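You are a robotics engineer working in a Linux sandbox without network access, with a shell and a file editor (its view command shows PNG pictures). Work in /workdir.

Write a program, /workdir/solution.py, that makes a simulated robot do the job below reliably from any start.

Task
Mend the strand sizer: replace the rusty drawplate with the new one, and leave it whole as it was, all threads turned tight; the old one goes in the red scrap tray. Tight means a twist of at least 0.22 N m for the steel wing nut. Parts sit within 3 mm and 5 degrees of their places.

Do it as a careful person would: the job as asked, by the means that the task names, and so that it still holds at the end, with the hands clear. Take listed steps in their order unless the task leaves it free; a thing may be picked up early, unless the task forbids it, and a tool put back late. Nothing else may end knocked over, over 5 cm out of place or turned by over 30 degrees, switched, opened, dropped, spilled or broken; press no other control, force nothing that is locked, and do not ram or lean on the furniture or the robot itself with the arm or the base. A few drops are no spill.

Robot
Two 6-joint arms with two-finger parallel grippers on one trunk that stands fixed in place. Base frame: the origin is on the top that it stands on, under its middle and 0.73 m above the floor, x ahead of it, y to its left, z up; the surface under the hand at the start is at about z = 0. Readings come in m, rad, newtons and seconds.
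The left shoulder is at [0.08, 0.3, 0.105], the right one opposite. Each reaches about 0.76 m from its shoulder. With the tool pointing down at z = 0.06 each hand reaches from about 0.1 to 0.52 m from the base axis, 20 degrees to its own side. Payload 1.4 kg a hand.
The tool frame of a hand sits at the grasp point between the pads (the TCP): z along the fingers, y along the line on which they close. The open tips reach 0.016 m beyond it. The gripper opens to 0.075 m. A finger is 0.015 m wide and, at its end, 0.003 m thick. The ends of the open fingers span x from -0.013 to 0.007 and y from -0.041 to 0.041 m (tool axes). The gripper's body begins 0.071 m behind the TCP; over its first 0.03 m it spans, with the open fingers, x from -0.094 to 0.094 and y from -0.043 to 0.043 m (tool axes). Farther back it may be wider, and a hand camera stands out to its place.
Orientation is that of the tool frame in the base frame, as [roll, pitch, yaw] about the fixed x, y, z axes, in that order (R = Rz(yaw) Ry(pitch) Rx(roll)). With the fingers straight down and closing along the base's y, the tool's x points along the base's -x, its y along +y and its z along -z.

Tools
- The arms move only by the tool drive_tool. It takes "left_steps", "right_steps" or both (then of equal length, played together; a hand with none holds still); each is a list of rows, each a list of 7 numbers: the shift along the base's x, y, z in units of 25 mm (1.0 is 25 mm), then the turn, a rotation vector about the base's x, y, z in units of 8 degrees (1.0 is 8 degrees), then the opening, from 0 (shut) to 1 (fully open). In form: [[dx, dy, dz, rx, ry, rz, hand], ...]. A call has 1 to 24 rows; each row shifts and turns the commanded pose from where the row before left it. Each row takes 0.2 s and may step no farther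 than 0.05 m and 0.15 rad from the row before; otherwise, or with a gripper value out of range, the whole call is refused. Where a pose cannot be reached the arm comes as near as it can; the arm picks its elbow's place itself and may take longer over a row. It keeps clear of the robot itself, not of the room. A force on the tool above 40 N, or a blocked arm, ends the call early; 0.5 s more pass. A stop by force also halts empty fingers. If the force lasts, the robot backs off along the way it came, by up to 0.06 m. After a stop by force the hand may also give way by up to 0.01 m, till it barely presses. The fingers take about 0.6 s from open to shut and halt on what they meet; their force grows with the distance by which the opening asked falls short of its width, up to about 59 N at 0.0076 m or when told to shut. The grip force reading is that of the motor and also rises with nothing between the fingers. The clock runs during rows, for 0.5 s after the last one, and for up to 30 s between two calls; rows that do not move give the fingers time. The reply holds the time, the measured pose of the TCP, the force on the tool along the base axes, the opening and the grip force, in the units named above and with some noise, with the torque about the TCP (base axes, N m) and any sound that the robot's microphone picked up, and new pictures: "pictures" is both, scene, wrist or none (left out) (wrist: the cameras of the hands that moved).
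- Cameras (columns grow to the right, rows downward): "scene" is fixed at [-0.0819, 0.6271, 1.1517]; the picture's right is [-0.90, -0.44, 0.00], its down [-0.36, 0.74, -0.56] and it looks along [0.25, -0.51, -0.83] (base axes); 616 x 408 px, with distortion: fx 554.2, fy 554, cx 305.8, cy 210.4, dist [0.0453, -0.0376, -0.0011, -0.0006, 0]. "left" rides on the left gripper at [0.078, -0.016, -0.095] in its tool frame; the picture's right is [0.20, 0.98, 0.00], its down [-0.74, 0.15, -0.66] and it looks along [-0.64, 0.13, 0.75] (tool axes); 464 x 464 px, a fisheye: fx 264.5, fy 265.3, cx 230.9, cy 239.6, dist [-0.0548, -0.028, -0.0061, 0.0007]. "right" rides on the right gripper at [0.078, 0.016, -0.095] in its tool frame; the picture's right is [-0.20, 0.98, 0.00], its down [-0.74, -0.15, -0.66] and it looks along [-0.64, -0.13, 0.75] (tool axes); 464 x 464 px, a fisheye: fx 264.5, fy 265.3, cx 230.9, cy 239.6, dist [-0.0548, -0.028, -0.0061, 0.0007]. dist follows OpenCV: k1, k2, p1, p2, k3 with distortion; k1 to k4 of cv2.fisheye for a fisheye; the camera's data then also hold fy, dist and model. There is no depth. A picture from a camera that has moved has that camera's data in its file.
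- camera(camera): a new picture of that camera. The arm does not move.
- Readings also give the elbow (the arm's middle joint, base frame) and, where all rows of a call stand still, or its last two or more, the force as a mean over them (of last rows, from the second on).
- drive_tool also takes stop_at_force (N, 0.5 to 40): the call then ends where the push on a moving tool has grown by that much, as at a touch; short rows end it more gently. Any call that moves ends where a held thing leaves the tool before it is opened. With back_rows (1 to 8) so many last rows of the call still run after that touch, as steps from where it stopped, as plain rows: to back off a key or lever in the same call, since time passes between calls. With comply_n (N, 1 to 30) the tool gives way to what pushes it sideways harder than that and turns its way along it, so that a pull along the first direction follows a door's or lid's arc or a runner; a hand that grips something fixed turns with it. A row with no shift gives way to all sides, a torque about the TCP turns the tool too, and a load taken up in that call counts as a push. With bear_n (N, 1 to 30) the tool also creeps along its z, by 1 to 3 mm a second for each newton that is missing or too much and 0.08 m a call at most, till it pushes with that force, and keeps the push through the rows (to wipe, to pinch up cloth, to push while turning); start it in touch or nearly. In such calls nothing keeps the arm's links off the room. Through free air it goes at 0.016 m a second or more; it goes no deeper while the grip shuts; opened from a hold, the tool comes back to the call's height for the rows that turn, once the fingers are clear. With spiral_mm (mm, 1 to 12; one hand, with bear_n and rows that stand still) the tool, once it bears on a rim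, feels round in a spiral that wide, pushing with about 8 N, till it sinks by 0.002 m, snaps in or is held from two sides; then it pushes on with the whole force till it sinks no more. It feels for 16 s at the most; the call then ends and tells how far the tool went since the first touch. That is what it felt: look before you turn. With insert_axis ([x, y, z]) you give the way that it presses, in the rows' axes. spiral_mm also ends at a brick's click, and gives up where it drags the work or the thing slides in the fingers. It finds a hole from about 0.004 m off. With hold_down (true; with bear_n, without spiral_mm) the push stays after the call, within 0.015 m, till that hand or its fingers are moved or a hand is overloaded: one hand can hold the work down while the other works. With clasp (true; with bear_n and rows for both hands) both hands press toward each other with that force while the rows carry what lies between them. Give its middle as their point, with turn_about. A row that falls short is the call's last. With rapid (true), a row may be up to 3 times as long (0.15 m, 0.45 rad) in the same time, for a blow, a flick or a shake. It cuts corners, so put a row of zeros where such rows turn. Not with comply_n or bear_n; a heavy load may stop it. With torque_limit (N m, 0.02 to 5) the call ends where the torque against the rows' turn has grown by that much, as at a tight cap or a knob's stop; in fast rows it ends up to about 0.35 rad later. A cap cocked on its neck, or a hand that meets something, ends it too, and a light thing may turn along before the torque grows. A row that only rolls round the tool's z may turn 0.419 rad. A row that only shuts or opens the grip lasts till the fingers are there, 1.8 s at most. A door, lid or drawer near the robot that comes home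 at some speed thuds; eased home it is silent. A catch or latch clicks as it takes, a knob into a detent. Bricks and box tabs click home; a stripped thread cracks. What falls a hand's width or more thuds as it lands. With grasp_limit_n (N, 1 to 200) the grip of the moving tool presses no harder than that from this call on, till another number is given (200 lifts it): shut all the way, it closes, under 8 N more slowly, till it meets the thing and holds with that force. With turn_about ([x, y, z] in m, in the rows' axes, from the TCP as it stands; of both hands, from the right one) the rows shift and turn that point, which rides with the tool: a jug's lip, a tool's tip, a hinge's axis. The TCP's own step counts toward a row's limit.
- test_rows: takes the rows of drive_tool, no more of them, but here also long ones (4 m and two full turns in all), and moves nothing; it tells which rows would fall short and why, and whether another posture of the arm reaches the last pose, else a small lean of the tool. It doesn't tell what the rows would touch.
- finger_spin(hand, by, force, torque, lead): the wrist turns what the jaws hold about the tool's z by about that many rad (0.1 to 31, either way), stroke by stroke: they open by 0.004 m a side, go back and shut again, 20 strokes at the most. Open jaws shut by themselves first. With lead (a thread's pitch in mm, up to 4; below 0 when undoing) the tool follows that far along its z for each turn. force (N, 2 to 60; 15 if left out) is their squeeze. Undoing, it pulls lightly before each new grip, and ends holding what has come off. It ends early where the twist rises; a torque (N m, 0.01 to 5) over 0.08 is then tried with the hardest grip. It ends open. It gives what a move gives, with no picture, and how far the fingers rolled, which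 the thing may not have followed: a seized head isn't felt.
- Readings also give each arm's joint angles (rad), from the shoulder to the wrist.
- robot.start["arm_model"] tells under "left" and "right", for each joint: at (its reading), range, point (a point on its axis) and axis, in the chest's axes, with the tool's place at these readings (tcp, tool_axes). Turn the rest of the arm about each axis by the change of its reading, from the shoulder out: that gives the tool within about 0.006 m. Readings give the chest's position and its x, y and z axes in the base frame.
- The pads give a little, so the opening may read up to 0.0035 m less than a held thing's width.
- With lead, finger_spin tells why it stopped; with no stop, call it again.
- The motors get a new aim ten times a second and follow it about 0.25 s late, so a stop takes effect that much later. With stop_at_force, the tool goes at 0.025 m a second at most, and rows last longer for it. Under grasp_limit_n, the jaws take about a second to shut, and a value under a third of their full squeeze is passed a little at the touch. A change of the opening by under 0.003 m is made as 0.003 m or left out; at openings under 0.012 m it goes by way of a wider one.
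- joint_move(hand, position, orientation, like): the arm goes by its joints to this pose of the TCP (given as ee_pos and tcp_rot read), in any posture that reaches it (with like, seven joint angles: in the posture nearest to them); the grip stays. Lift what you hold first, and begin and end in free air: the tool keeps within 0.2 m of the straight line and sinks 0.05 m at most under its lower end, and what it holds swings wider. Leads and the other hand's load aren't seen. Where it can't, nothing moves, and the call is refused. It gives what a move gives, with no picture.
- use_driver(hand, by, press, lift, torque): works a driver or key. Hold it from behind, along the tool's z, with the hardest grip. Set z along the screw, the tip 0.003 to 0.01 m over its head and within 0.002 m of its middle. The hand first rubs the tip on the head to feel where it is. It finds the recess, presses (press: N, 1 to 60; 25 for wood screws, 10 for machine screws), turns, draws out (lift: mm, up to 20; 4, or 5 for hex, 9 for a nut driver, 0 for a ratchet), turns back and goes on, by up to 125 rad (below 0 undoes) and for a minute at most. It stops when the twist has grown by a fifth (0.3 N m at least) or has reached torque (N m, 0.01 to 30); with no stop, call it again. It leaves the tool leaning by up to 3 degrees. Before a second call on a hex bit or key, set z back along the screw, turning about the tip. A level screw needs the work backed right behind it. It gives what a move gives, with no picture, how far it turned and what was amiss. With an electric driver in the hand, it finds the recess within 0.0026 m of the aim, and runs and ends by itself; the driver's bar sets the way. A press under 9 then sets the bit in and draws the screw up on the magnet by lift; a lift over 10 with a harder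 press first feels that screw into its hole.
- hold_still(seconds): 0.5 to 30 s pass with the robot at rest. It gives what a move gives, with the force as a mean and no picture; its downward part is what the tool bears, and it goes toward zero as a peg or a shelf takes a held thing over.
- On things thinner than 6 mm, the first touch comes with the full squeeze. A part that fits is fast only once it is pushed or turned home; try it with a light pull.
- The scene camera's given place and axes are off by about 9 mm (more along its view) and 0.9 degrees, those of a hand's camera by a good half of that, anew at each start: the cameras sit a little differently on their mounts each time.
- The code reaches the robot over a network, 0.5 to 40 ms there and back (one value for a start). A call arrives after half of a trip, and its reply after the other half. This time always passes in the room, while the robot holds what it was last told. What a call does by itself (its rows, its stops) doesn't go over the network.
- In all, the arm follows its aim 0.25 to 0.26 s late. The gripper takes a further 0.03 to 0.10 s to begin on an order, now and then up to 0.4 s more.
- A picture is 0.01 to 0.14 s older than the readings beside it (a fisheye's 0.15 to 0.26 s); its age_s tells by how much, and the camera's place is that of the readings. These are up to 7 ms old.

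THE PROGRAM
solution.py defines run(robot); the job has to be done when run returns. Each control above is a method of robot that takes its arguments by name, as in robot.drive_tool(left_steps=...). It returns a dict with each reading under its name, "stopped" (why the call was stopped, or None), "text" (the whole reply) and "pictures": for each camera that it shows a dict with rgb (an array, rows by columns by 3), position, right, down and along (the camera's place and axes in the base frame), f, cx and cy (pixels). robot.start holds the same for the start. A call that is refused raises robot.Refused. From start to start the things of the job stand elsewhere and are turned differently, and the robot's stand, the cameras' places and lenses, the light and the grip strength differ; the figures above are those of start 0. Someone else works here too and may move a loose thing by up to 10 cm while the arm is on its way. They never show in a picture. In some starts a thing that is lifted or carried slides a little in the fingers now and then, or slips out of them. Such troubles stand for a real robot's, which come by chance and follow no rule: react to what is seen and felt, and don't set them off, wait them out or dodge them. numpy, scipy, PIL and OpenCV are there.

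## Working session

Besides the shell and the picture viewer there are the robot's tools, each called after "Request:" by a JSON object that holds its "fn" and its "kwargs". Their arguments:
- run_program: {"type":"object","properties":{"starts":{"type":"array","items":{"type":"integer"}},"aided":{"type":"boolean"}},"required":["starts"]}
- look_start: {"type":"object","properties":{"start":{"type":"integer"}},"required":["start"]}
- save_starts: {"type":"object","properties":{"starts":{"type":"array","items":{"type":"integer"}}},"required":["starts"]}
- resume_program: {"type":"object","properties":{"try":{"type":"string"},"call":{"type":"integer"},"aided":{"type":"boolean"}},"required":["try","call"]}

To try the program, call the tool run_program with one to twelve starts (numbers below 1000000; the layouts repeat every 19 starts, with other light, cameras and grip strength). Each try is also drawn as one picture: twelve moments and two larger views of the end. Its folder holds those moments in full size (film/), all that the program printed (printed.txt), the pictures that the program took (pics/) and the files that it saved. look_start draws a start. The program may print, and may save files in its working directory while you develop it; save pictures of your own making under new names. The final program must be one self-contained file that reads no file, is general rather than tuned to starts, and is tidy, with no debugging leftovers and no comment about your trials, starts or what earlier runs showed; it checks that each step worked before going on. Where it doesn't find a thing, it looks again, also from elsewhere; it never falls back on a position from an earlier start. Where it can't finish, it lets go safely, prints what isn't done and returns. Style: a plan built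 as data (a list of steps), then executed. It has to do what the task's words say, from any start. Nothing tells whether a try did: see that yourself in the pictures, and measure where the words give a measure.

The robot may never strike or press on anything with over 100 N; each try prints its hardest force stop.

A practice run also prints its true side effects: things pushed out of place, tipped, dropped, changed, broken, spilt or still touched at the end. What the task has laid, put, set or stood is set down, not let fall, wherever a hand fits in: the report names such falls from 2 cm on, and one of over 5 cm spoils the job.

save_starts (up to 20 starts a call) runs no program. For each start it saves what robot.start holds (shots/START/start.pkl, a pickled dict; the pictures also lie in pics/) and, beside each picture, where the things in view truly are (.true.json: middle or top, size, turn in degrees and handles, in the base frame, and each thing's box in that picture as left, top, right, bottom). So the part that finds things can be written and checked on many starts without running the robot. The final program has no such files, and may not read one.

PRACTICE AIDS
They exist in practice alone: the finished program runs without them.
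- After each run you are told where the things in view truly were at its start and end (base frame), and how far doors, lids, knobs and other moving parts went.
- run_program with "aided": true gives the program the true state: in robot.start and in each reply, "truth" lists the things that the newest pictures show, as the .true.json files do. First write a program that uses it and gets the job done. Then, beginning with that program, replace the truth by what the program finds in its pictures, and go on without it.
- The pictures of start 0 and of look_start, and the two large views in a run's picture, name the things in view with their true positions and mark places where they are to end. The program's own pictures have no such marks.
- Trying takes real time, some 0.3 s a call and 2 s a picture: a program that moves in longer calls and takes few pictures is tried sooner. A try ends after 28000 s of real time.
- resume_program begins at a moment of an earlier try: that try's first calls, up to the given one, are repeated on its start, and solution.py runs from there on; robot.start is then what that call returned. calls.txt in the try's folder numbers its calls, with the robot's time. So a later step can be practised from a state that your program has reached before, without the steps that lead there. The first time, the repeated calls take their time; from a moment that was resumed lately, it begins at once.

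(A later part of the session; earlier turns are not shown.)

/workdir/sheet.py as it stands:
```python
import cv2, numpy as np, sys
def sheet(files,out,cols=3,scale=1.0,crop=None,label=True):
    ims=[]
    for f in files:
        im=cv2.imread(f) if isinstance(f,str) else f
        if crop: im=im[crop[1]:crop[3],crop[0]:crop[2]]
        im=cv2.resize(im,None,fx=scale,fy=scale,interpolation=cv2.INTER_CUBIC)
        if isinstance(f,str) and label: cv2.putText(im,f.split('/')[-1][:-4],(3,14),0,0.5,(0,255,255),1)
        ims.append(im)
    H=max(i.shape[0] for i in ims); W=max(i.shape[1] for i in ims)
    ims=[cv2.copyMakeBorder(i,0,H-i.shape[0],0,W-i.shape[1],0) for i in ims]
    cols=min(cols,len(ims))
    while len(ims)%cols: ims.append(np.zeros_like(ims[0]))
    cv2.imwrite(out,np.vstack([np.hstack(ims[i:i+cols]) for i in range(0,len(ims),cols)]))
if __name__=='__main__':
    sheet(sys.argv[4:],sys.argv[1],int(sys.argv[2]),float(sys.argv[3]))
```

View /workdir/tmp/sh.jpg

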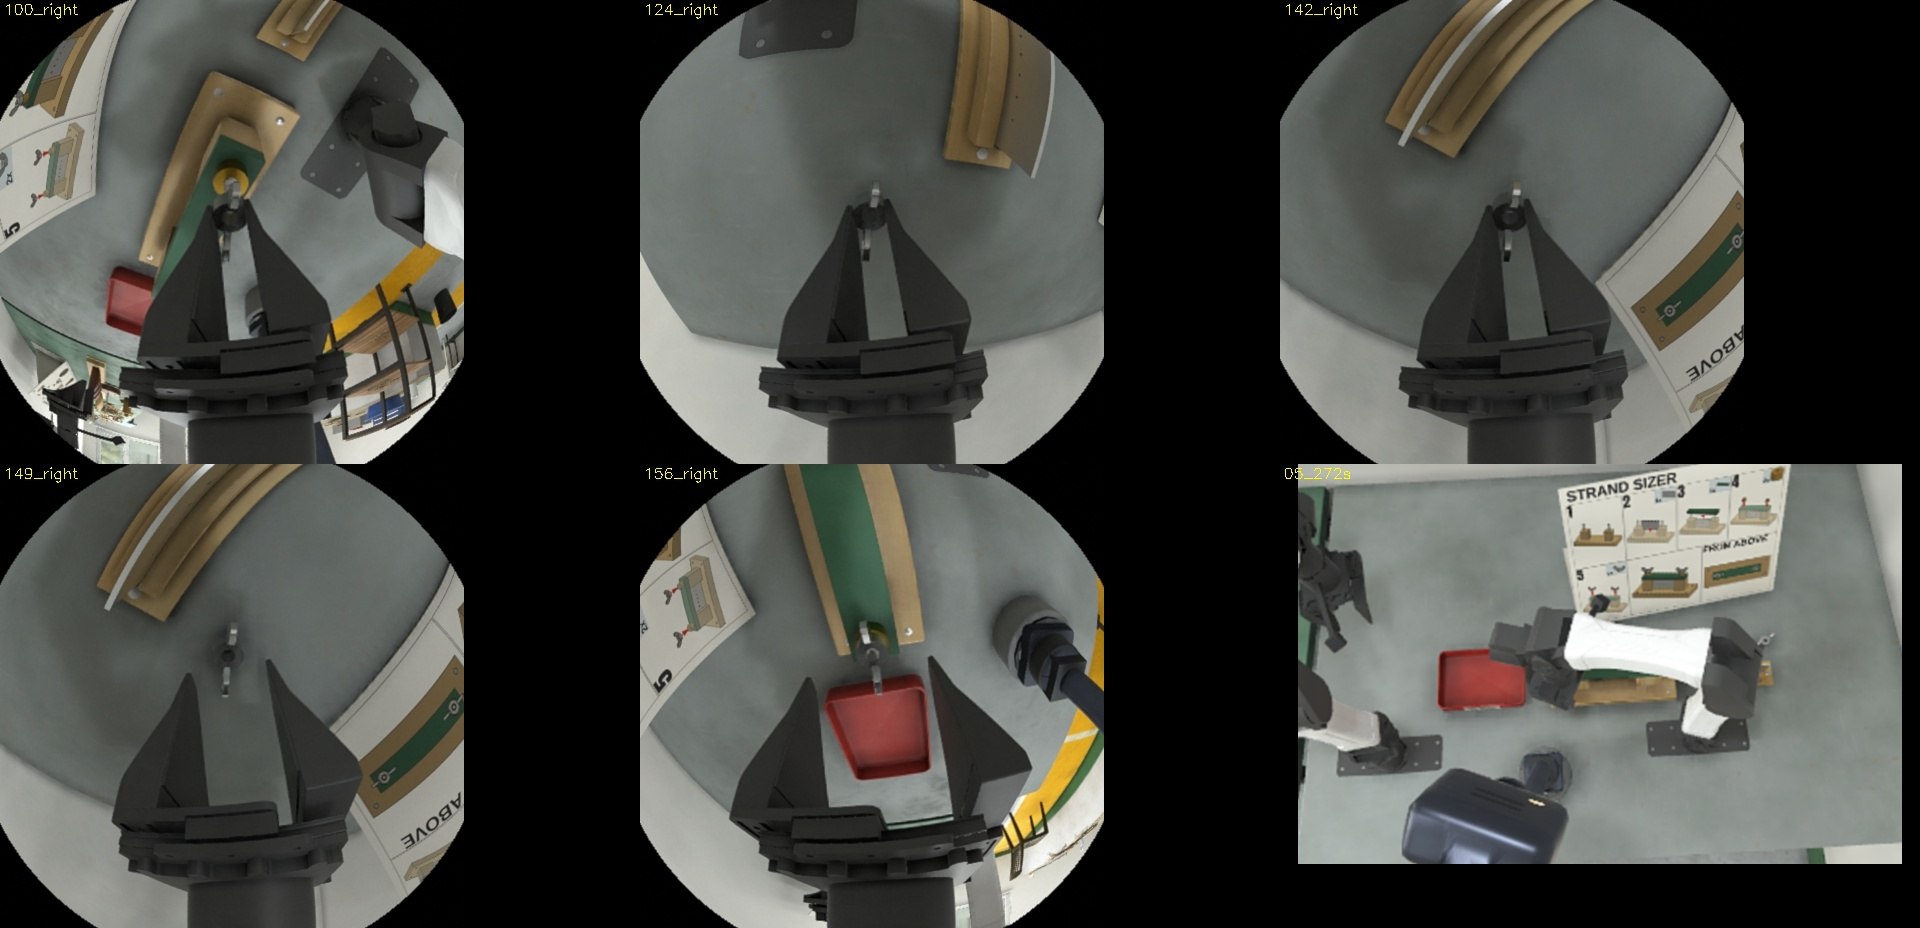

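Request:
{"fn": "run_program", "kwargs": {"starts": [251,252,253,254,255,256,257,258,259,260,261,262]}}

```text
start 251: the program ran to its end; ended at 840 s after 576 calls; force stops 0; side effects: none; picture: runs/048_start251/film.png
truly, at the start (base frame, m): new drawplate middle [0.28, -0.24, 0.034], turned -90.0 degrees; green clamp bar middle [0.28, 0.01, 0.088], turned -90.0 degrees; brass collar middle [0.28, 0.084, 0.103], turned -90.0 degrees; brass collar middle [0.28, -0.064, 0.103], turned -90.0 degrees; steel wing nut middle [0.28, 0.084, 0.122], turned -90.0 degrees; steel wing nut middle [0.28, -0.064, 0.122], turned -90.0 degrees; rusty drawplate middle [0.28, 0.01, 0.052], turned -90.0 degrees; sizer scrap top [0.3, 0.27, 0.004], turned -90.0 degrees; red scrap tray middle [0.3, 0.27, 0.015], turned -90.0 degrees; leaflet middle [0.538, 0.068, 0.133], turned -110.0 degrees
truly, at the end (base frame, m): new drawplate middle [0.28, 0.01, 0.052], turned -90.0 degrees; green clamp bar middle [0.28, 0.01, 0.088], turned -90.0 degrees; brass collar middle [0.279, 0.084, 0.103], turned -43.0 degrees; brass collar middle [0.28, -0.065, 0.103], turned -162.0 degrees; steel wing nut middle [0.28, 0.084, 0.122], turned 7.0 degrees; steel wing nut middle [0.28, -0.064, 0.122], turned -76.0 degrees; rusty drawplate middle [0.279, 0.267, 0.005], turned -90.0 degrees; sizer scrap top [0.3, 0.27, 0.004], turned -90.0 degrees; red scrap tray middle [0.3, 0.27, 0.015], turned -90.0 degrees; leaflet middle [0.538, 0.068, 0.133], turned -110.0 degrees
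The sizer is mended, and the rusty plate lies in the scrap tray.

start 252: the program ran to its end; ended at 1006 s after 633 calls; force stops 0; side effects: none; picture: runs/048_start252/film.png
truly, at the start (base frame, m): new drawplate middle [0.28, -0.24, 0.034], turned -90.0 degrees; green clamp bar middle [0.28, 0.01, 0.088], turned -90.0 degrees; brass collar middle [0.28, 0.084, 0.103], turned -90.0 degrees; brass collar middle [0.28, -0.064, 0.103], turned -90.0 degrees; steel wing nut middle [0.28, 0.084, 0.122], turned -90.0 degrees; steel wing nut middle [0.28, -0.064, 0.122], turned -90.0 degrees; rusty drawplate middle [0.28, 0.01, 0.052], turned -90.0 degrees; sizer scrap top [0.3, 0.27, 0.004], turned -90.0 degrees; red scrap tray middle [0.3, 0.27, 0.015], turned -90.0 degrees; leaflet middle [0.594, 0.038, 0.133], turned -100.0 degrees
truly, at the end (base frame, m): new drawplate middle [0.28, 0.011, 0.052], turned -90.0 degrees; green clamp bar middle [0.28, 0.01, 0.088], turned -90.0 degrees; brass collar middle [0.28, 0.084, 0.103], turned -78.0 degrees; brass collar middle [0.279, -0.064, 0.103], turned -67.0 degrees; steel wing nut middle [0.28, 0.084, 0.122], turned 19.0 degrees; steel wing nut middle [0.28, -0.064, 0.122], turned -81.0 degrees; rusty drawplate middle [0.284, 0.27, 0.005], turned -89.0 degrees; sizer scrap top [0.3, 0.27, 0.004], turned -90.0 degrees; red scrap tray middle [0.3, 0.27, 0.015], turned -90.0 degrees; leaflet middle [0.594, 0.038, 0.133], turned -100.0 degrees
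Trouble: the fingers did not close on the right collar
Trouble: the right collar is not where it was
The sizer is mended, and the rusty plate lies in the scrap tray.

start 253: the program ran to its end; ended at 1011 s after 626 calls; force stops 0; side effects: none; picture: runs/048_start253/film.png
truly, at the start (base frame, m): new drawplate middle [0.23, -0.29, 0.034], turned -90.0 degrees; green clamp bar middle [0.23, -0.04, 0.088], turned -90.0 degrees; brass collar middle [0.23, 0.034, 0.103], turned -90.0 degrees; brass collar middle [0.23, -0.114, 0.103], turned -90.0 degrees; steel wing nut middle [0.23, 0.034, 0.122], turned -90.0 degrees; steel wing nut middle [0.23, -0.114, 0.122], turned -90.0 degrees; rusty drawplate middle [0.23, -0.04, 0.052], turned -90.0 degrees; sizer scrap top [0.25, 0.22, 0.004], turned -90.0 degrees; red scrap tray middle [0.25, 0.22, 0.015], turned -90.0 degrees; leaflet middle [0.502, -0.111, 0.133], turned -74.0 degrees; narrow key stave middle [0.335, 0.72, 0.073], turned 180.0 degrees
truly, at the end (base frame, m): new drawplate middle [0.23, -0.04, 0.052], turned -90.0 degrees; green clamp bar middle [0.229, -0.04, 0.088], turned -90.0 degrees; brass collar middle [0.229, 0.034, 0.103], turned -29.0 degrees; brass collar middle [0.23, -0.113, 0.103], turned -100.0 degrees; steel wing nut middle [0.23, 0.034, 0.122], turned 6.0 degrees; steel wing nut middle [0.23, -0.114, 0.122], turned -80.0 degrees; rusty drawplate middle [0.233, 0.222, 0.005], turned -82.0 degrees; sizer scrap top [0.25, 0.22, 0.004], turned -90.0 degrees; red scrap tray middle [0.25, 0.22, 0.015], turned -90.0 degrees; leaflet middle [0.502, -0.111, 0.133], turned -74.0 degrees; narrow key stave middle [0.335, 0.72, 0.073], turned 180.0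 degrees
Trouble: the fingers did not close on the right collar
Trouble: the new plate sits askew in the fingers
The sizer is mended, and the rusty plate lies in the scrap tray.

start 254: the program ran to its end; ended at 891 s after 570 calls; force stops 0; side effects: none; picture: runs/048_start254/film.png
truly, at the start (base frame, m): new drawplate middle [0.23, -0.34, 0.034], turned -90.0 degrees; green clamp bar middle [0.23, -0.09, 0.088], turned -90.0 degrees; brass collar middle [0.23, -0.016, 0.103], turned -90.0 degrees; brass collar middle [0.23, -0.164, 0.103], turned -90.0 degrees; steel wing nut middle [0.23, -0.016, 0.122], turned -90.0 degrees; steel wing nut middle [0.23, -0.164, 0.122], turned -90.0 degrees; sizer scrap top [0.25, 0.17, 0.004], turned -90.0 degrees; red scrap tray middle [0.25, 0.17, 0.015], turned -90.0 degrees; leaflet middle [0.493, -0.006, 0.133], turned -101.0 degrees; narrow key stave middle [0.335, 0.67, 0.073], turned 180.0 degrees
truly, at the end (base frame, m): new drawplate middle [0.23, -0.09, 0.052], turned -90.0 degrees; green clamp bar middle [0.23, -0.091, 0.088], turned -90.0 degrees; brass collar middle [0.23, -0.016, 0.103], turned -151.0 degrees; brass collar middle [0.23, -0.164, 0.103], turned -172.0 degrees; steel wing nut middle [0.23, -0.016, 0.122], turned -58.0 degrees; steel wing nut middle [0.23, -0.164, 0.122], turned -77.0 degrees; rusty drawplate middle [0.232, 0.172, 0.005], turned -85.0 degrees; sizer scrap top [0.25, 0.17, 0.004], turned -90.0 degrees; red scrap tray middle [0.25, 0.17, 0.015], turned -90.0 degrees; leaflet middle [0.493, -0.006, 0.133], turned -101.0 degrees
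Trouble: the tray is not where it was
The sizer is mended, and the rusty plate lies in the scrap tray.

start 255: the program ran to its end; ended at 926 s after 591 calls; force stops 0; side effects: none; picture: runs/048_start255/film.png
truly, at the start (base frame, m): new drawplate middle [0.28, -0.29, 0.034], turned -90.0 degrees; green clamp bar middle [0.28, -0.04, 0.088], turned -90.0 degrees; brass collar middle [0.28, 0.034, 0.103], turned -90.0 degrees; brass collar middle [0.28, -0.114, 0.103], turned -90.0 degrees; steel wing nut middle [0.28, 0.034, 0.122], turned -90.0 degrees; steel wing nut middle [0.28, -0.114, 0.122], turned -90.0 degrees; rusty drawplate middle [0.28, -0.04, 0.052], turned -90.0 degrees; sizer scrap top [0.3, 0.22, 0.004], turned -90.0 degrees; red scrap tray middle [0.3, 0.22, 0.015], turned -90.0 degrees; leaflet middle [0.545, -0.004, 0.133], turned -79.0 degrees; narrow key stave middle [0.385, 0.72, 0.073], turned 180.0 degrees
truly, at the end (base frame, m): new drawplate middle [0.28, -0.04, 0.052], turned -90.0 degrees; green clamp bar middle [0.28, -0.04, 0.088], turned -90.0 degrees; brass collar middle [0.28, 0.034, 0.103], turned -82.0 degrees; brass collar middle [0.28, -0.114, 0.103], turned 2.0 degrees; steel wing nut middle [0.28, 0.034, 0.122], turned 15.0 degrees; steel wing nut middle [0.28, -0.114, 0.122], turned -87.0 degrees; rusty drawplate middle [0.283, 0.22, 0.005], turned -90.0 degrees; sizer scrap top [0.3, 0.22, 0.004], turned -90.0 degrees; red scrap tray middle [0.3, 0.22, 0.015], turned -90.0 degrees; narrow key stave middle [0.385, 0.72, 0.073], turned 180.0 degrees; leaflet middle [0.545, -0.004, 0.133], turned -79.0 degrees
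Trouble: the clamp bar does not sit in its place
The sizer is mended, and the rusty plate lies in the scrap tray.

start 256: the program ran to its end; ended at 896 s after 543 calls; force stops 0; side effects: none; picture: runs/048_start256/film.png
truly, at the start (base frame, m): new drawplate middle [0.28, -0.19, 0.034], turned -90.0 degrees; green clamp bar middle [0.28, 0.06, 0.088], turned -90.0 degrees; brass collar middle [0.28, 0.134, 0.103], turned -90.0 degrees; brass collar middle [0.28, -0.014, 0.103], turned -90.0 degrees; steel wing nut middle [0.28, 0.134, 0.122], turned -90.0 degrees; steel wing nut middle [0.28, -0.014, 0.122], turned -90.0 degrees; rusty drawplate middle [0.28, 0.06, 0.052], turned -90.0 degrees; sizer scrap top [0.3, 0.32, 0.004], turned -90.0 degrees; red scrap tray middle [0.3, 0.32, 0.015], turned -90.0 degrees; leaflet middle [0.565, 0.17, 0.133], turned -74.0 degrees
truly, at the end (base frame, m): new drawplate middle [0.28, 0.06, 0.052], turned -90.0 degrees; green clamp bar middle [0.28, 0.06, 0.088], turned -90.0 degrees; brass collar middle [0.279, 0.134, 0.103], turned -70.0 degrees; brass collar middle [0.28, -0.015, 0.103], turned -100.0 degrees; steel wing nut middle [0.28, 0.134, 0.122], turned 11.0 degrees; steel wing nut middle [0.28, -0.014, 0.122], turned -74.0 degrees; rusty drawplate middle [0.283, 0.321, 0.005], turned 91.0 degrees; sizer scrap top [0.3, 0.32, 0.004], turned -90.0 degrees; red scrap tray middle [0.3, 0.32, 0.015], turned -90.0 degrees; leaflet middle [0.565, 0.17, 0.133], turned -74.0 degrees
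The sizer is mended, and the rusty plate lies in the scrap tray.

start 257: the program ran to its end; ended at 858 s after 562 calls; force stops 0; side effects: none; picture: runs/048_start257/film.png
truly, at the start (base frame, m): new drawplate middle [0.28, -0.29, 0.034], turned -90.0 degrees; green clamp bar middle [0.28, -0.04, 0.088], turned -90.0 degrees; brass collar middle [0.28, 0.034, 0.103], turned -90.0 degrees; brass collar middle [0.28, -0.114, 0.103], turned -90.0 degrees; steel wing nut middle [0.28, 0.034, 0.122], turned -90.0 degrees; steel wing nut middle [0.28, -0.114, 0.122], turned -90.0 degrees; rusty drawplate middle [0.28, -0.04, 0.052], turned -90.0 degrees; sizer scrap top [0.3, 0.22, 0.004], turned -90.0 degrees; red scrap tray middle [0.3, 0.22, 0.015], turned -90.0 degrees; leaflet middle [0.542, -0.168, 0.133], turned -95.0 degrees; narrow key stave middle [0.385, 0.72, 0.073], turned 180.0 degrees
truly, at the end (base frame, m): new drawplate middle [0.28, -0.04, 0.052], turned -90.0 degrees; green clamp bar middle [0.28, -0.041, 0.088], turned -90.0 degrees; brass collar middle [0.28, 0.035, 0.103], turned -56.0 degrees; brass collar middle [0.28, -0.115, 0.103], turned -138.0 degrees; steel wing nut middle [0.28, 0.034, 0.122], turned -1.0 degrees; steel wing nut middle [0.28, -0.114, 0.122], turned -85.0 degrees; rusty drawplate middle [0.286, 0.221, 0.005], turned -95.0 degrees; sizer scrap top [0.3, 0.22, 0.004], turned -90.0 degrees; red scrap tray middle [0.3, 0.22, 0.015], turned -90.0 degrees; leaflet middle [0.542, -0.168, 0.133], turned -95.0 degrees
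The sizer is mended, and the rusty plate lies in the scrap tray.

start 258: the program ran to its end; ended at 1054 s after 739 calls; force stops 0; side effects: none; picture: runs/048_start258/film.png
truly, at the start (base frame, m): new drawplate middle [0.18, -0.39, 0.034], turned -90.0 degrees; green clamp bar middle [0.18, -0.14, 0.088], turned -90.0 degrees; brass collar middle [0.18, -0.066, 0.103], turned -90.0 degrees; brass collar middle [0.18, -0.214, 0.103], turned -90.0 degrees; steel wing nut middle [0.18, -0.066, 0.122], turned -90.0 degrees; steel wing nut middle [0.18, -0.214, 0.122], turned -90.0 degrees; rusty drawplate middle [0.18, -0.14, 0.052], turned -90.0 degrees; sizer scrap top [0.2, 0.12, 0.004], turned -90.0 degrees; leaflet middle [0.429, -0.275, 0.133], turned -82.0 degrees; red scrap tray middle [0.2, 0.12, 0.015], turned -90.0 degrees; narrow key stave middle [0.285, 0.62, 0.073], turned 180.0 degrees
truly, at the end (base frame, m): new drawplate middle [0.18, -0.141, 0.052], turned -90.0 degrees; green clamp bar middle [0.18, -0.141, 0.088], turned -90.0 degrees; brass collar middle [0.179, -0.066, 0.103], turned -116.0 degrees; brass collar middle [0.18, -0.215, 0.103], turned -144.0 degrees; steel wing nut middle [0.18, -0.066, 0.122], turned -61.0 degrees; steel wing nut middle [0.18, -0.214, 0.122], turned -79.0 degrees; rusty drawplate middle [0.182, 0.121, 0.005], turned -89.0 degrees; sizer scrap top [0.2, 0.12, 0.004], turned -90.0 degrees; leaflet middle [0.429, -0.275, 0.133], turned -82.0 degrees; red scrap tray middle [0.2, 0.12, 0.015], turned -90.0 degrees
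The sizer is mended, and the rusty plate lies in the scrap tray.

start 259: the program ran to its end; ended at 902 s after 553 calls; force stops 0; side effects: none; picture: runs/048_start259/film.png
truly, at the start (base frame, m): new drawplate middle [0.23, -0.29, 0.034], turned -90.0 degrees; green clamp bar middle [0.23, -0.04, 0.088], turned -90.0 degrees; brass collar middle [0.23, 0.034, 0.103], turned -90.0 degrees; brass collar middle [0.23, -0.114, 0.103], turned -90.0 degrees; steel wing nut middle [0.23, 0.034, 0.122], turned -90.0 degrees; steel wing nut middle [0.23, -0.114, 0.122], turned -90.0 degrees; rusty drawplate middle [0.23, -0.04, 0.052], turned -90.0 degrees; sizer scrap top [0.25, 0.22, 0.004], turned -90.0 degrees; leaflet middle [0.49, -0.154, 0.133], turned -70.0 degrees; red scrap tray middle [0.25, 0.22, 0.015], turned -90.0 degrees; narrow key stave middle [0.335, 0.72, 0.073], turned 180.0 degrees
truly, at the end (base frame, m): new drawplate middle [0.23, -0.04, 0.052], turned -90.0 degrees; green clamp bar middle [0.23, -0.04, 0.088], turned -90.0 degrees; brass collar middle [0.229, 0.034, 0.103], turned -61.0 degrees; brass collar middle [0.229, -0.114, 0.103], turned -131.0 degrees; steel wing nut middle [0.23, 0.034, 0.122], turned 2.0 degrees; steel wing nut middle [0.23, -0.114, 0.122], turned -84.0 degrees; rusty drawplate middle [0.233, 0.219, 0.005], turned -93.0 degrees; sizer scrap top [0.25, 0.22, 0.004], turned -90.0 degrees; red scrap tray middle [0.25, 0.22, 0.015], turned -90.0 degrees; leaflet middle [0.49, -0.154, 0.133], turned -70.0 degrees
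The sizer is mended, and the rusty plate lies in the scrap tray.

start 260: the program ran to its end; ended at 841 s after 566 calls; force stops 0; side effects: none; picture: runs/048_start260/film.png
truly, at the start (base frame, m): new drawplate middle [0.23, -0.39, 0.034], turned -90.0 degrees; green clamp bar middle [0.23, -0.14, 0.088], turned -90.0 degrees; brass collar middle [0.23, -0.066, 0.103], turned -90.0 degrees; brass collar middle [0.23, -0.214, 0.103], turned -90.0 degrees; steel wing nut middle [0.23, -0.066, 0.122], turned -90.0 degrees; steel wing nut middle [0.23, -0.214, 0.122], turned -90.0 degrees; rusty drawplate middle [0.23, -0.14, 0.052], turned -90.0 degrees; sizer scrap top [0.25, 0.12, 0.004], turned -90.0 degrees; leaflet middle [0.497, -0.22, 0.133], turned -79.0 degrees; red scrap tray middle [0.25, 0.12, 0.015], turned -90.0 degrees; narrow key stave middle [0.335, 0.62, 0.073], turned 180.0 degrees
truly, at the end (base frame, m): new drawplate middle [0.23, -0.14, 0.052], turned -90.0 degrees; green clamp bar middle [0.23, -0.139, 0.088], turned -90.0 degrees; brass collar middle [0.23, -0.066, 0.103], turned -125.0 degrees; brass collar middle [0.23, -0.214, 0.103], turned -150.0 degrees; steel wing nut middle [0.23, -0.066, 0.122], turned -74.0 degrees; steel wing nut middle [0.23, -0.214, 0.122], turned 79.0 degrees; rusty drawplate middle [0.232, 0.117, 0.005], turned -92.0 degrees; sizer scrap top [0.25, 0.12, 0.004], turned -90.0 degrees; red scrap tray middle [0.25, 0.12, 0.015], turned -90.0 degrees; leaflet middle [0.497, -0.22, 0.133], turned -79.0 degrees
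The sizer is mended, and the rusty plate lies in the scrap tray.

start 261: the program ran to its end; ended at 938 s after 572 calls; force stops 0; side effects: none; picture: runs/048_start261/film.png
truly, at the start (base frame, m): new drawplate middle [0.23, -0.29, 0.034], turned -90.0 degrees; green clamp bar middle [0.23, -0.04, 0.088], turned -90.0 degrees; brass collar middle [0.23, 0.034, 0.103], turned -90.0 degrees; brass collar middle [0.23, -0.114, 0.103], turned -90.0 degrees; steel wing nut middle [0.23, 0.034, 0.122], turned -90.0 degrees; steel wing nut middle [0.23, -0.114, 0.122], turned -90.0 degrees; rusty drawplate middle [0.23, -0.04, 0.052], turned -90.0 degrees; sizer scrap top [0.25, 0.22, 0.004], turned -90.0 degrees; red scrap tray middle [0.25, 0.22, 0.015], turned -90.0 degrees; leaflet middle [0.488, -0.02, 0.133], turned -99.0 degrees; narrow key stave middle [0.335, 0.72, 0.073], turned 180.0 degrees
truly, at the end (base frame, m): new drawplate middle [0.23, -0.041, 0.052], turned -90.0 degrees; green clamp bar middle [0.23, -0.039, 0.088], turned -90.0 degrees; brass collar middle [0.23, 0.035, 0.103], turned -88.0 degrees; brass collar middle [0.23, -0.114, 0.103], turned 21.0 degrees; steel wing nut middle [0.23, 0.034, 0.122], turned 172.0 degrees; steel wing nut middle [0.23, -0.114, 0.122], turned -63.0 degrees; rusty drawplate middle [0.23, 0.22, 0.005], turned -85.0 degrees; sizer scrap top [0.25, 0.22, 0.004], turned -90.0 degrees; red scrap tray middle [0.25, 0.22, 0.015], turned -90.0 degrees; leaflet middle [0.488, -0.02, 0.133], turned -99.0 degrees
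The sizer is mended, and the rusty plate lies in the scrap tray.

start 262: the program ran to its end; ended at 901 s after 611 calls; force stops 0; side effects: none; picture: runs/048_start262/film.png
truly, at the start (base frame, m): new drawplate middle [0.23, -0.34, 0.034], turned -90.0 degrees; green clamp bar middle [0.23, -0.09, 0.088], turned -90.0 degrees; brass collar middle [0.23, -0.016, 0.103], turned -90.0 degrees; brass collar middle [0.23, -0.164, 0.103], turned -90.0 degrees; steel wing nut middle [0.23, -0.016, 0.122], turned -90.0 degrees; steel wing nut middle [0.23, -0.164, 0.122], turned -90.0 degrees; rusty drawplate middle [0.23, -0.09, 0.052], turned -90.0 degrees; sizer scrap top [0.25, 0.17, 0.004], turned -90.0 degrees; red scrap tray middle [0.25, 0.17, 0.015], turned -90.0 degrees; leaflet middle [0.514, -0.013, 0.133], turned -96.0 degrees; narrow key stave middle [0.335, 0.67, 0.073], turned 180.0 degrees
truly, at the end (base frame, m): new drawplate middle [0.23, -0.09, 0.052], turned -90.0 degrees; green clamp bar middle [0.23, -0.091, 0.088], turned -90.0 degrees; brass collar middle [0.23, -0.017, 0.103], turned -104.0 degrees; brass collar middle [0.229, -0.164, 0.103], turned -107.0 degrees; steel wing nut middle [0.23, -0.016, 0.122], turned -73.0 degrees; steel wing nut middle [0.23, -0.164, 0.122], turned -88.0 degrees; rusty drawplate middle [0.228, 0.174, 0.005], turned -90.0 degrees; sizer scrap top [0.25, 0.17, 0.004], turned -90.0 degrees; red scrap tray middle [0.25, 0.17, 0.015], turned -90.0 degrees; leaflet middle [0.514, -0.013, 0.133], turned -96.0 degrees
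Trouble: the left collar has slipped out of the fingers
Trouble: the right collar is not where it was
The sizer is mended, and the rusty plate lies in the scrap tray.
```

```bash
cd /workdir && cmp solution.py tmp/solution_047.py && echo "solution.py unchanged"; for s in 252 253 254 255 262; do echo "== $s"; cat runs/048_start$s/printed.txt; ls runs/048_start$s/pics/*.png | xargs -n1 basename | sed 's/.png//' | tr '\n' ' '; echo; done
```

```text
solution.py unchanged
== 252
Trouble: the fingers did not close on the right collar
Trouble: the right collar is not where it was
The sizer is mended, and the rusty plate lies in the scrap tray.
000_left 000_right 000_scene 006_scene 010_left 012_left 015_left 021_right 024_right 027_right 034_right 038_right 101_right 106_right 114_right 122_left 125_left 187_left 191_left 198_left 202_left 206_left 210_left 216_left 225_left 232_right 235_right 245_right 247_right 249_right 253_right 255_right 261_right 270_right 277_right 285_left 288_left 294_left 301_left 308_left 313_left 316_left 320_left 323_left 325_left 329_left 338_left 345_right 348_right 351_right 353_right 357_right 360_right 362_right 368_right 370_right 379_right 391_left 394_left 399_left 403_left 407_left 420_left 432_right 439_right 441_right 445_right 450_right 458_right 463_right 474_right 477_right 481_right 485_right 488_right 498_right 508_left 511_left 516_left 520_left 524_left 536_left 540_left 544_left 549_left 552_left 554_left 609_left 615_right 618_right 623_right 626_right 630_right 686_right 
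== 253
Trouble: the fingers did not close on the right collar
Trouble: the new plate sits askew in the fingers
The sizer is mended, and the rusty plate lies in the scrap tray.
000_left 000_right 000_scene 006_scene 010_left 013_left 017_left 025_right 028_right 031_right 036_right 038_right 099_right 103_right 111_right 118_left 121_left 180_left 187_left 194_left 200_left 202_left 206_left 211_left 218_left 225_right 228_right 236_right 238_right 241_right 245_right 248_right 252_right 257_right 264_right 268_right 271_right 276_right 282_right 289_right 297_left 300_left 304_left 306_left 309_left 319_left 327_left 334_right 337_right 341_right 343_right 352_right 356_right 358_right 367_right 375_right 377_right 391_right 393_right 397_right 400_right 403_right 413_right 428_right 431_right 437_right 441_right 444_right 452_right 454_right 462_right 467_right 470_right 477_right 481_right 483_right 494_right 500_left 502_left 507_left 511_left 514_left 525_left 534_left 537_left 541_left 547_left 549_left 602_left 609_right 611_right 615_right 618_right 621_right 679_right 
== 254
Trouble: the tray is not where it was
The sizer is mended, and the rusty plate lies in the scrap tray.
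000_left 000_right 000_scene 006_scene 010_left 012_left 015_left 021_right 023_right 026_right 031_right 033_right 096_right 100_right 108_right 112_right 115_right 173_right 183_right 190_right 196_right 198_right 202_right 206_right 213_right 219_right 221_right 225_right 229_right 236_right 243_right 246_right 250_right 256_right 264_right 271_left 274_left 278_left 280_left 284_left 292_left 296_scene 299_right 301_right 303_right 308_left 311_left 320_left 327_right 330_right 335_right 337_right 341_right 344_right 347_right 356_right 375_right 378_right 382_right 386_right 388_right 401_right 407_right 409_right 414_right 417_right 420_right 429_right 435_right 438_right 443_right 446_right 449_right 463_right 474_right 476_right 480_right 484_right 487_right 543_right 548_right 551_right 559_right 562_right 565_right 620_right 
== 255
Trouble: the clamp bar does not sit in its place
The sizer is mended, and the rusty plate lies in the scrap tray.
000_left 000_right 000_scene 006_scene 010_left 012_left 015_left 021_right 023_right 026_right 031_right 034_right 099_right 103_right 110_right 118_left 121_left 179_left 183_left 190_left 194_left 198_left 202_left 208_left 216_left 224_right 226_right 231_right 234_right 242_right 247_right 249_right 256_right 262_right 269_right 277_left 280_left 283_left 285_left 287_left 292_left 300_left 307_right 309_right 313_right 315_right 319_right 322_right 324_right 331_right 335_right 345_right 363_right 366_right 370_right 374_right 376_right 383_right 386_right 398_right 403_right 405_right 408_right 412_right 414_right 418_right 420_right 423_right 433_right 438_right 441_right 446_right 449_right 451_right 460_right 470_left 473_left 477_left 481_left 483_left 495_left 500_left 502_left 506_left 509_left 511_left 568_left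 574_right 577_right 581_right 584_right 587_right 642_right 
== 262
Trouble: the left collar has slipped out of the fingers
Trouble: the right collar is not where it was
The sizer is mended, and the rusty plate lies in the scrap tray.
000_left 000_right 000_scene 006_scene 010_left 012_left 015_left 021_right 023_right 026_right 031_right 034_right 097_right 101_right 110_right 115_right 118_right 174_right 178_right 185_right 190_right 192_right 197_right 218_left 223_left 227_left 232_left 239_left 244_left 252_right 254_right 258_right 262_right 270_right 274_right 277_right 282_right 288_right 295_right 303_left 306_left 310_left 312_left 315_left 324_left 332_left 339_right 342_right 346_right 348_right 358_right 361_right 364_right 378_right 396_right 399_right 404_right 408_right 412_right 421_right 426_right 433_right 435_right 437_right 440_right 443_right 446_right 450_right 452_right 457_right 460_right 463_right 472_right 482_right 485_right 490_right 494_right 496_right 509_right 514_right 517_right 522_right 525_right 527_right 586_right 592_right 595_right 599_right 602_right 604_right 662_right 
```

```bash
cd /workdir && P=runs/048_start252/pics; python3 sheet.py tmp/sh.jpg 4 0.8 $P/232_right.png $P/235_right.png $P/245_right.png $P/247_right.png $P/249_right.png $P/253_right.png $P/255_right.png $P/261_right.png; P=runs/048_start253/pics; python3 sheet.py tmp/sh2.jpg 4 0.8 $P/225_right.png $P/228_right.png $P/236_right.png $P/238_right.png $P/241_right.png $P/245_right.png $P/248_right.png $P/252_right.png; P=runs/048_start254/pics; python3 sheet.py tmp/sh3.jpg 4 0.8 $P/010_left.png $P/012_left.png $P/015_left.png $P/284_left.png $P/292_left.png $P/296_scene.png $P/308_left.png $P/311_left.png; P=runs/048_start255/pics; python3 sheet.py tmp/sh4.jpg 4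 0.8 $P/376_right.png $P/383_right.png $P/386_right.png $P/398_right.png $P/403_right.png $P/405_right.png $P/408_right.png $P/412_right.png
```

```text
(no output)
```

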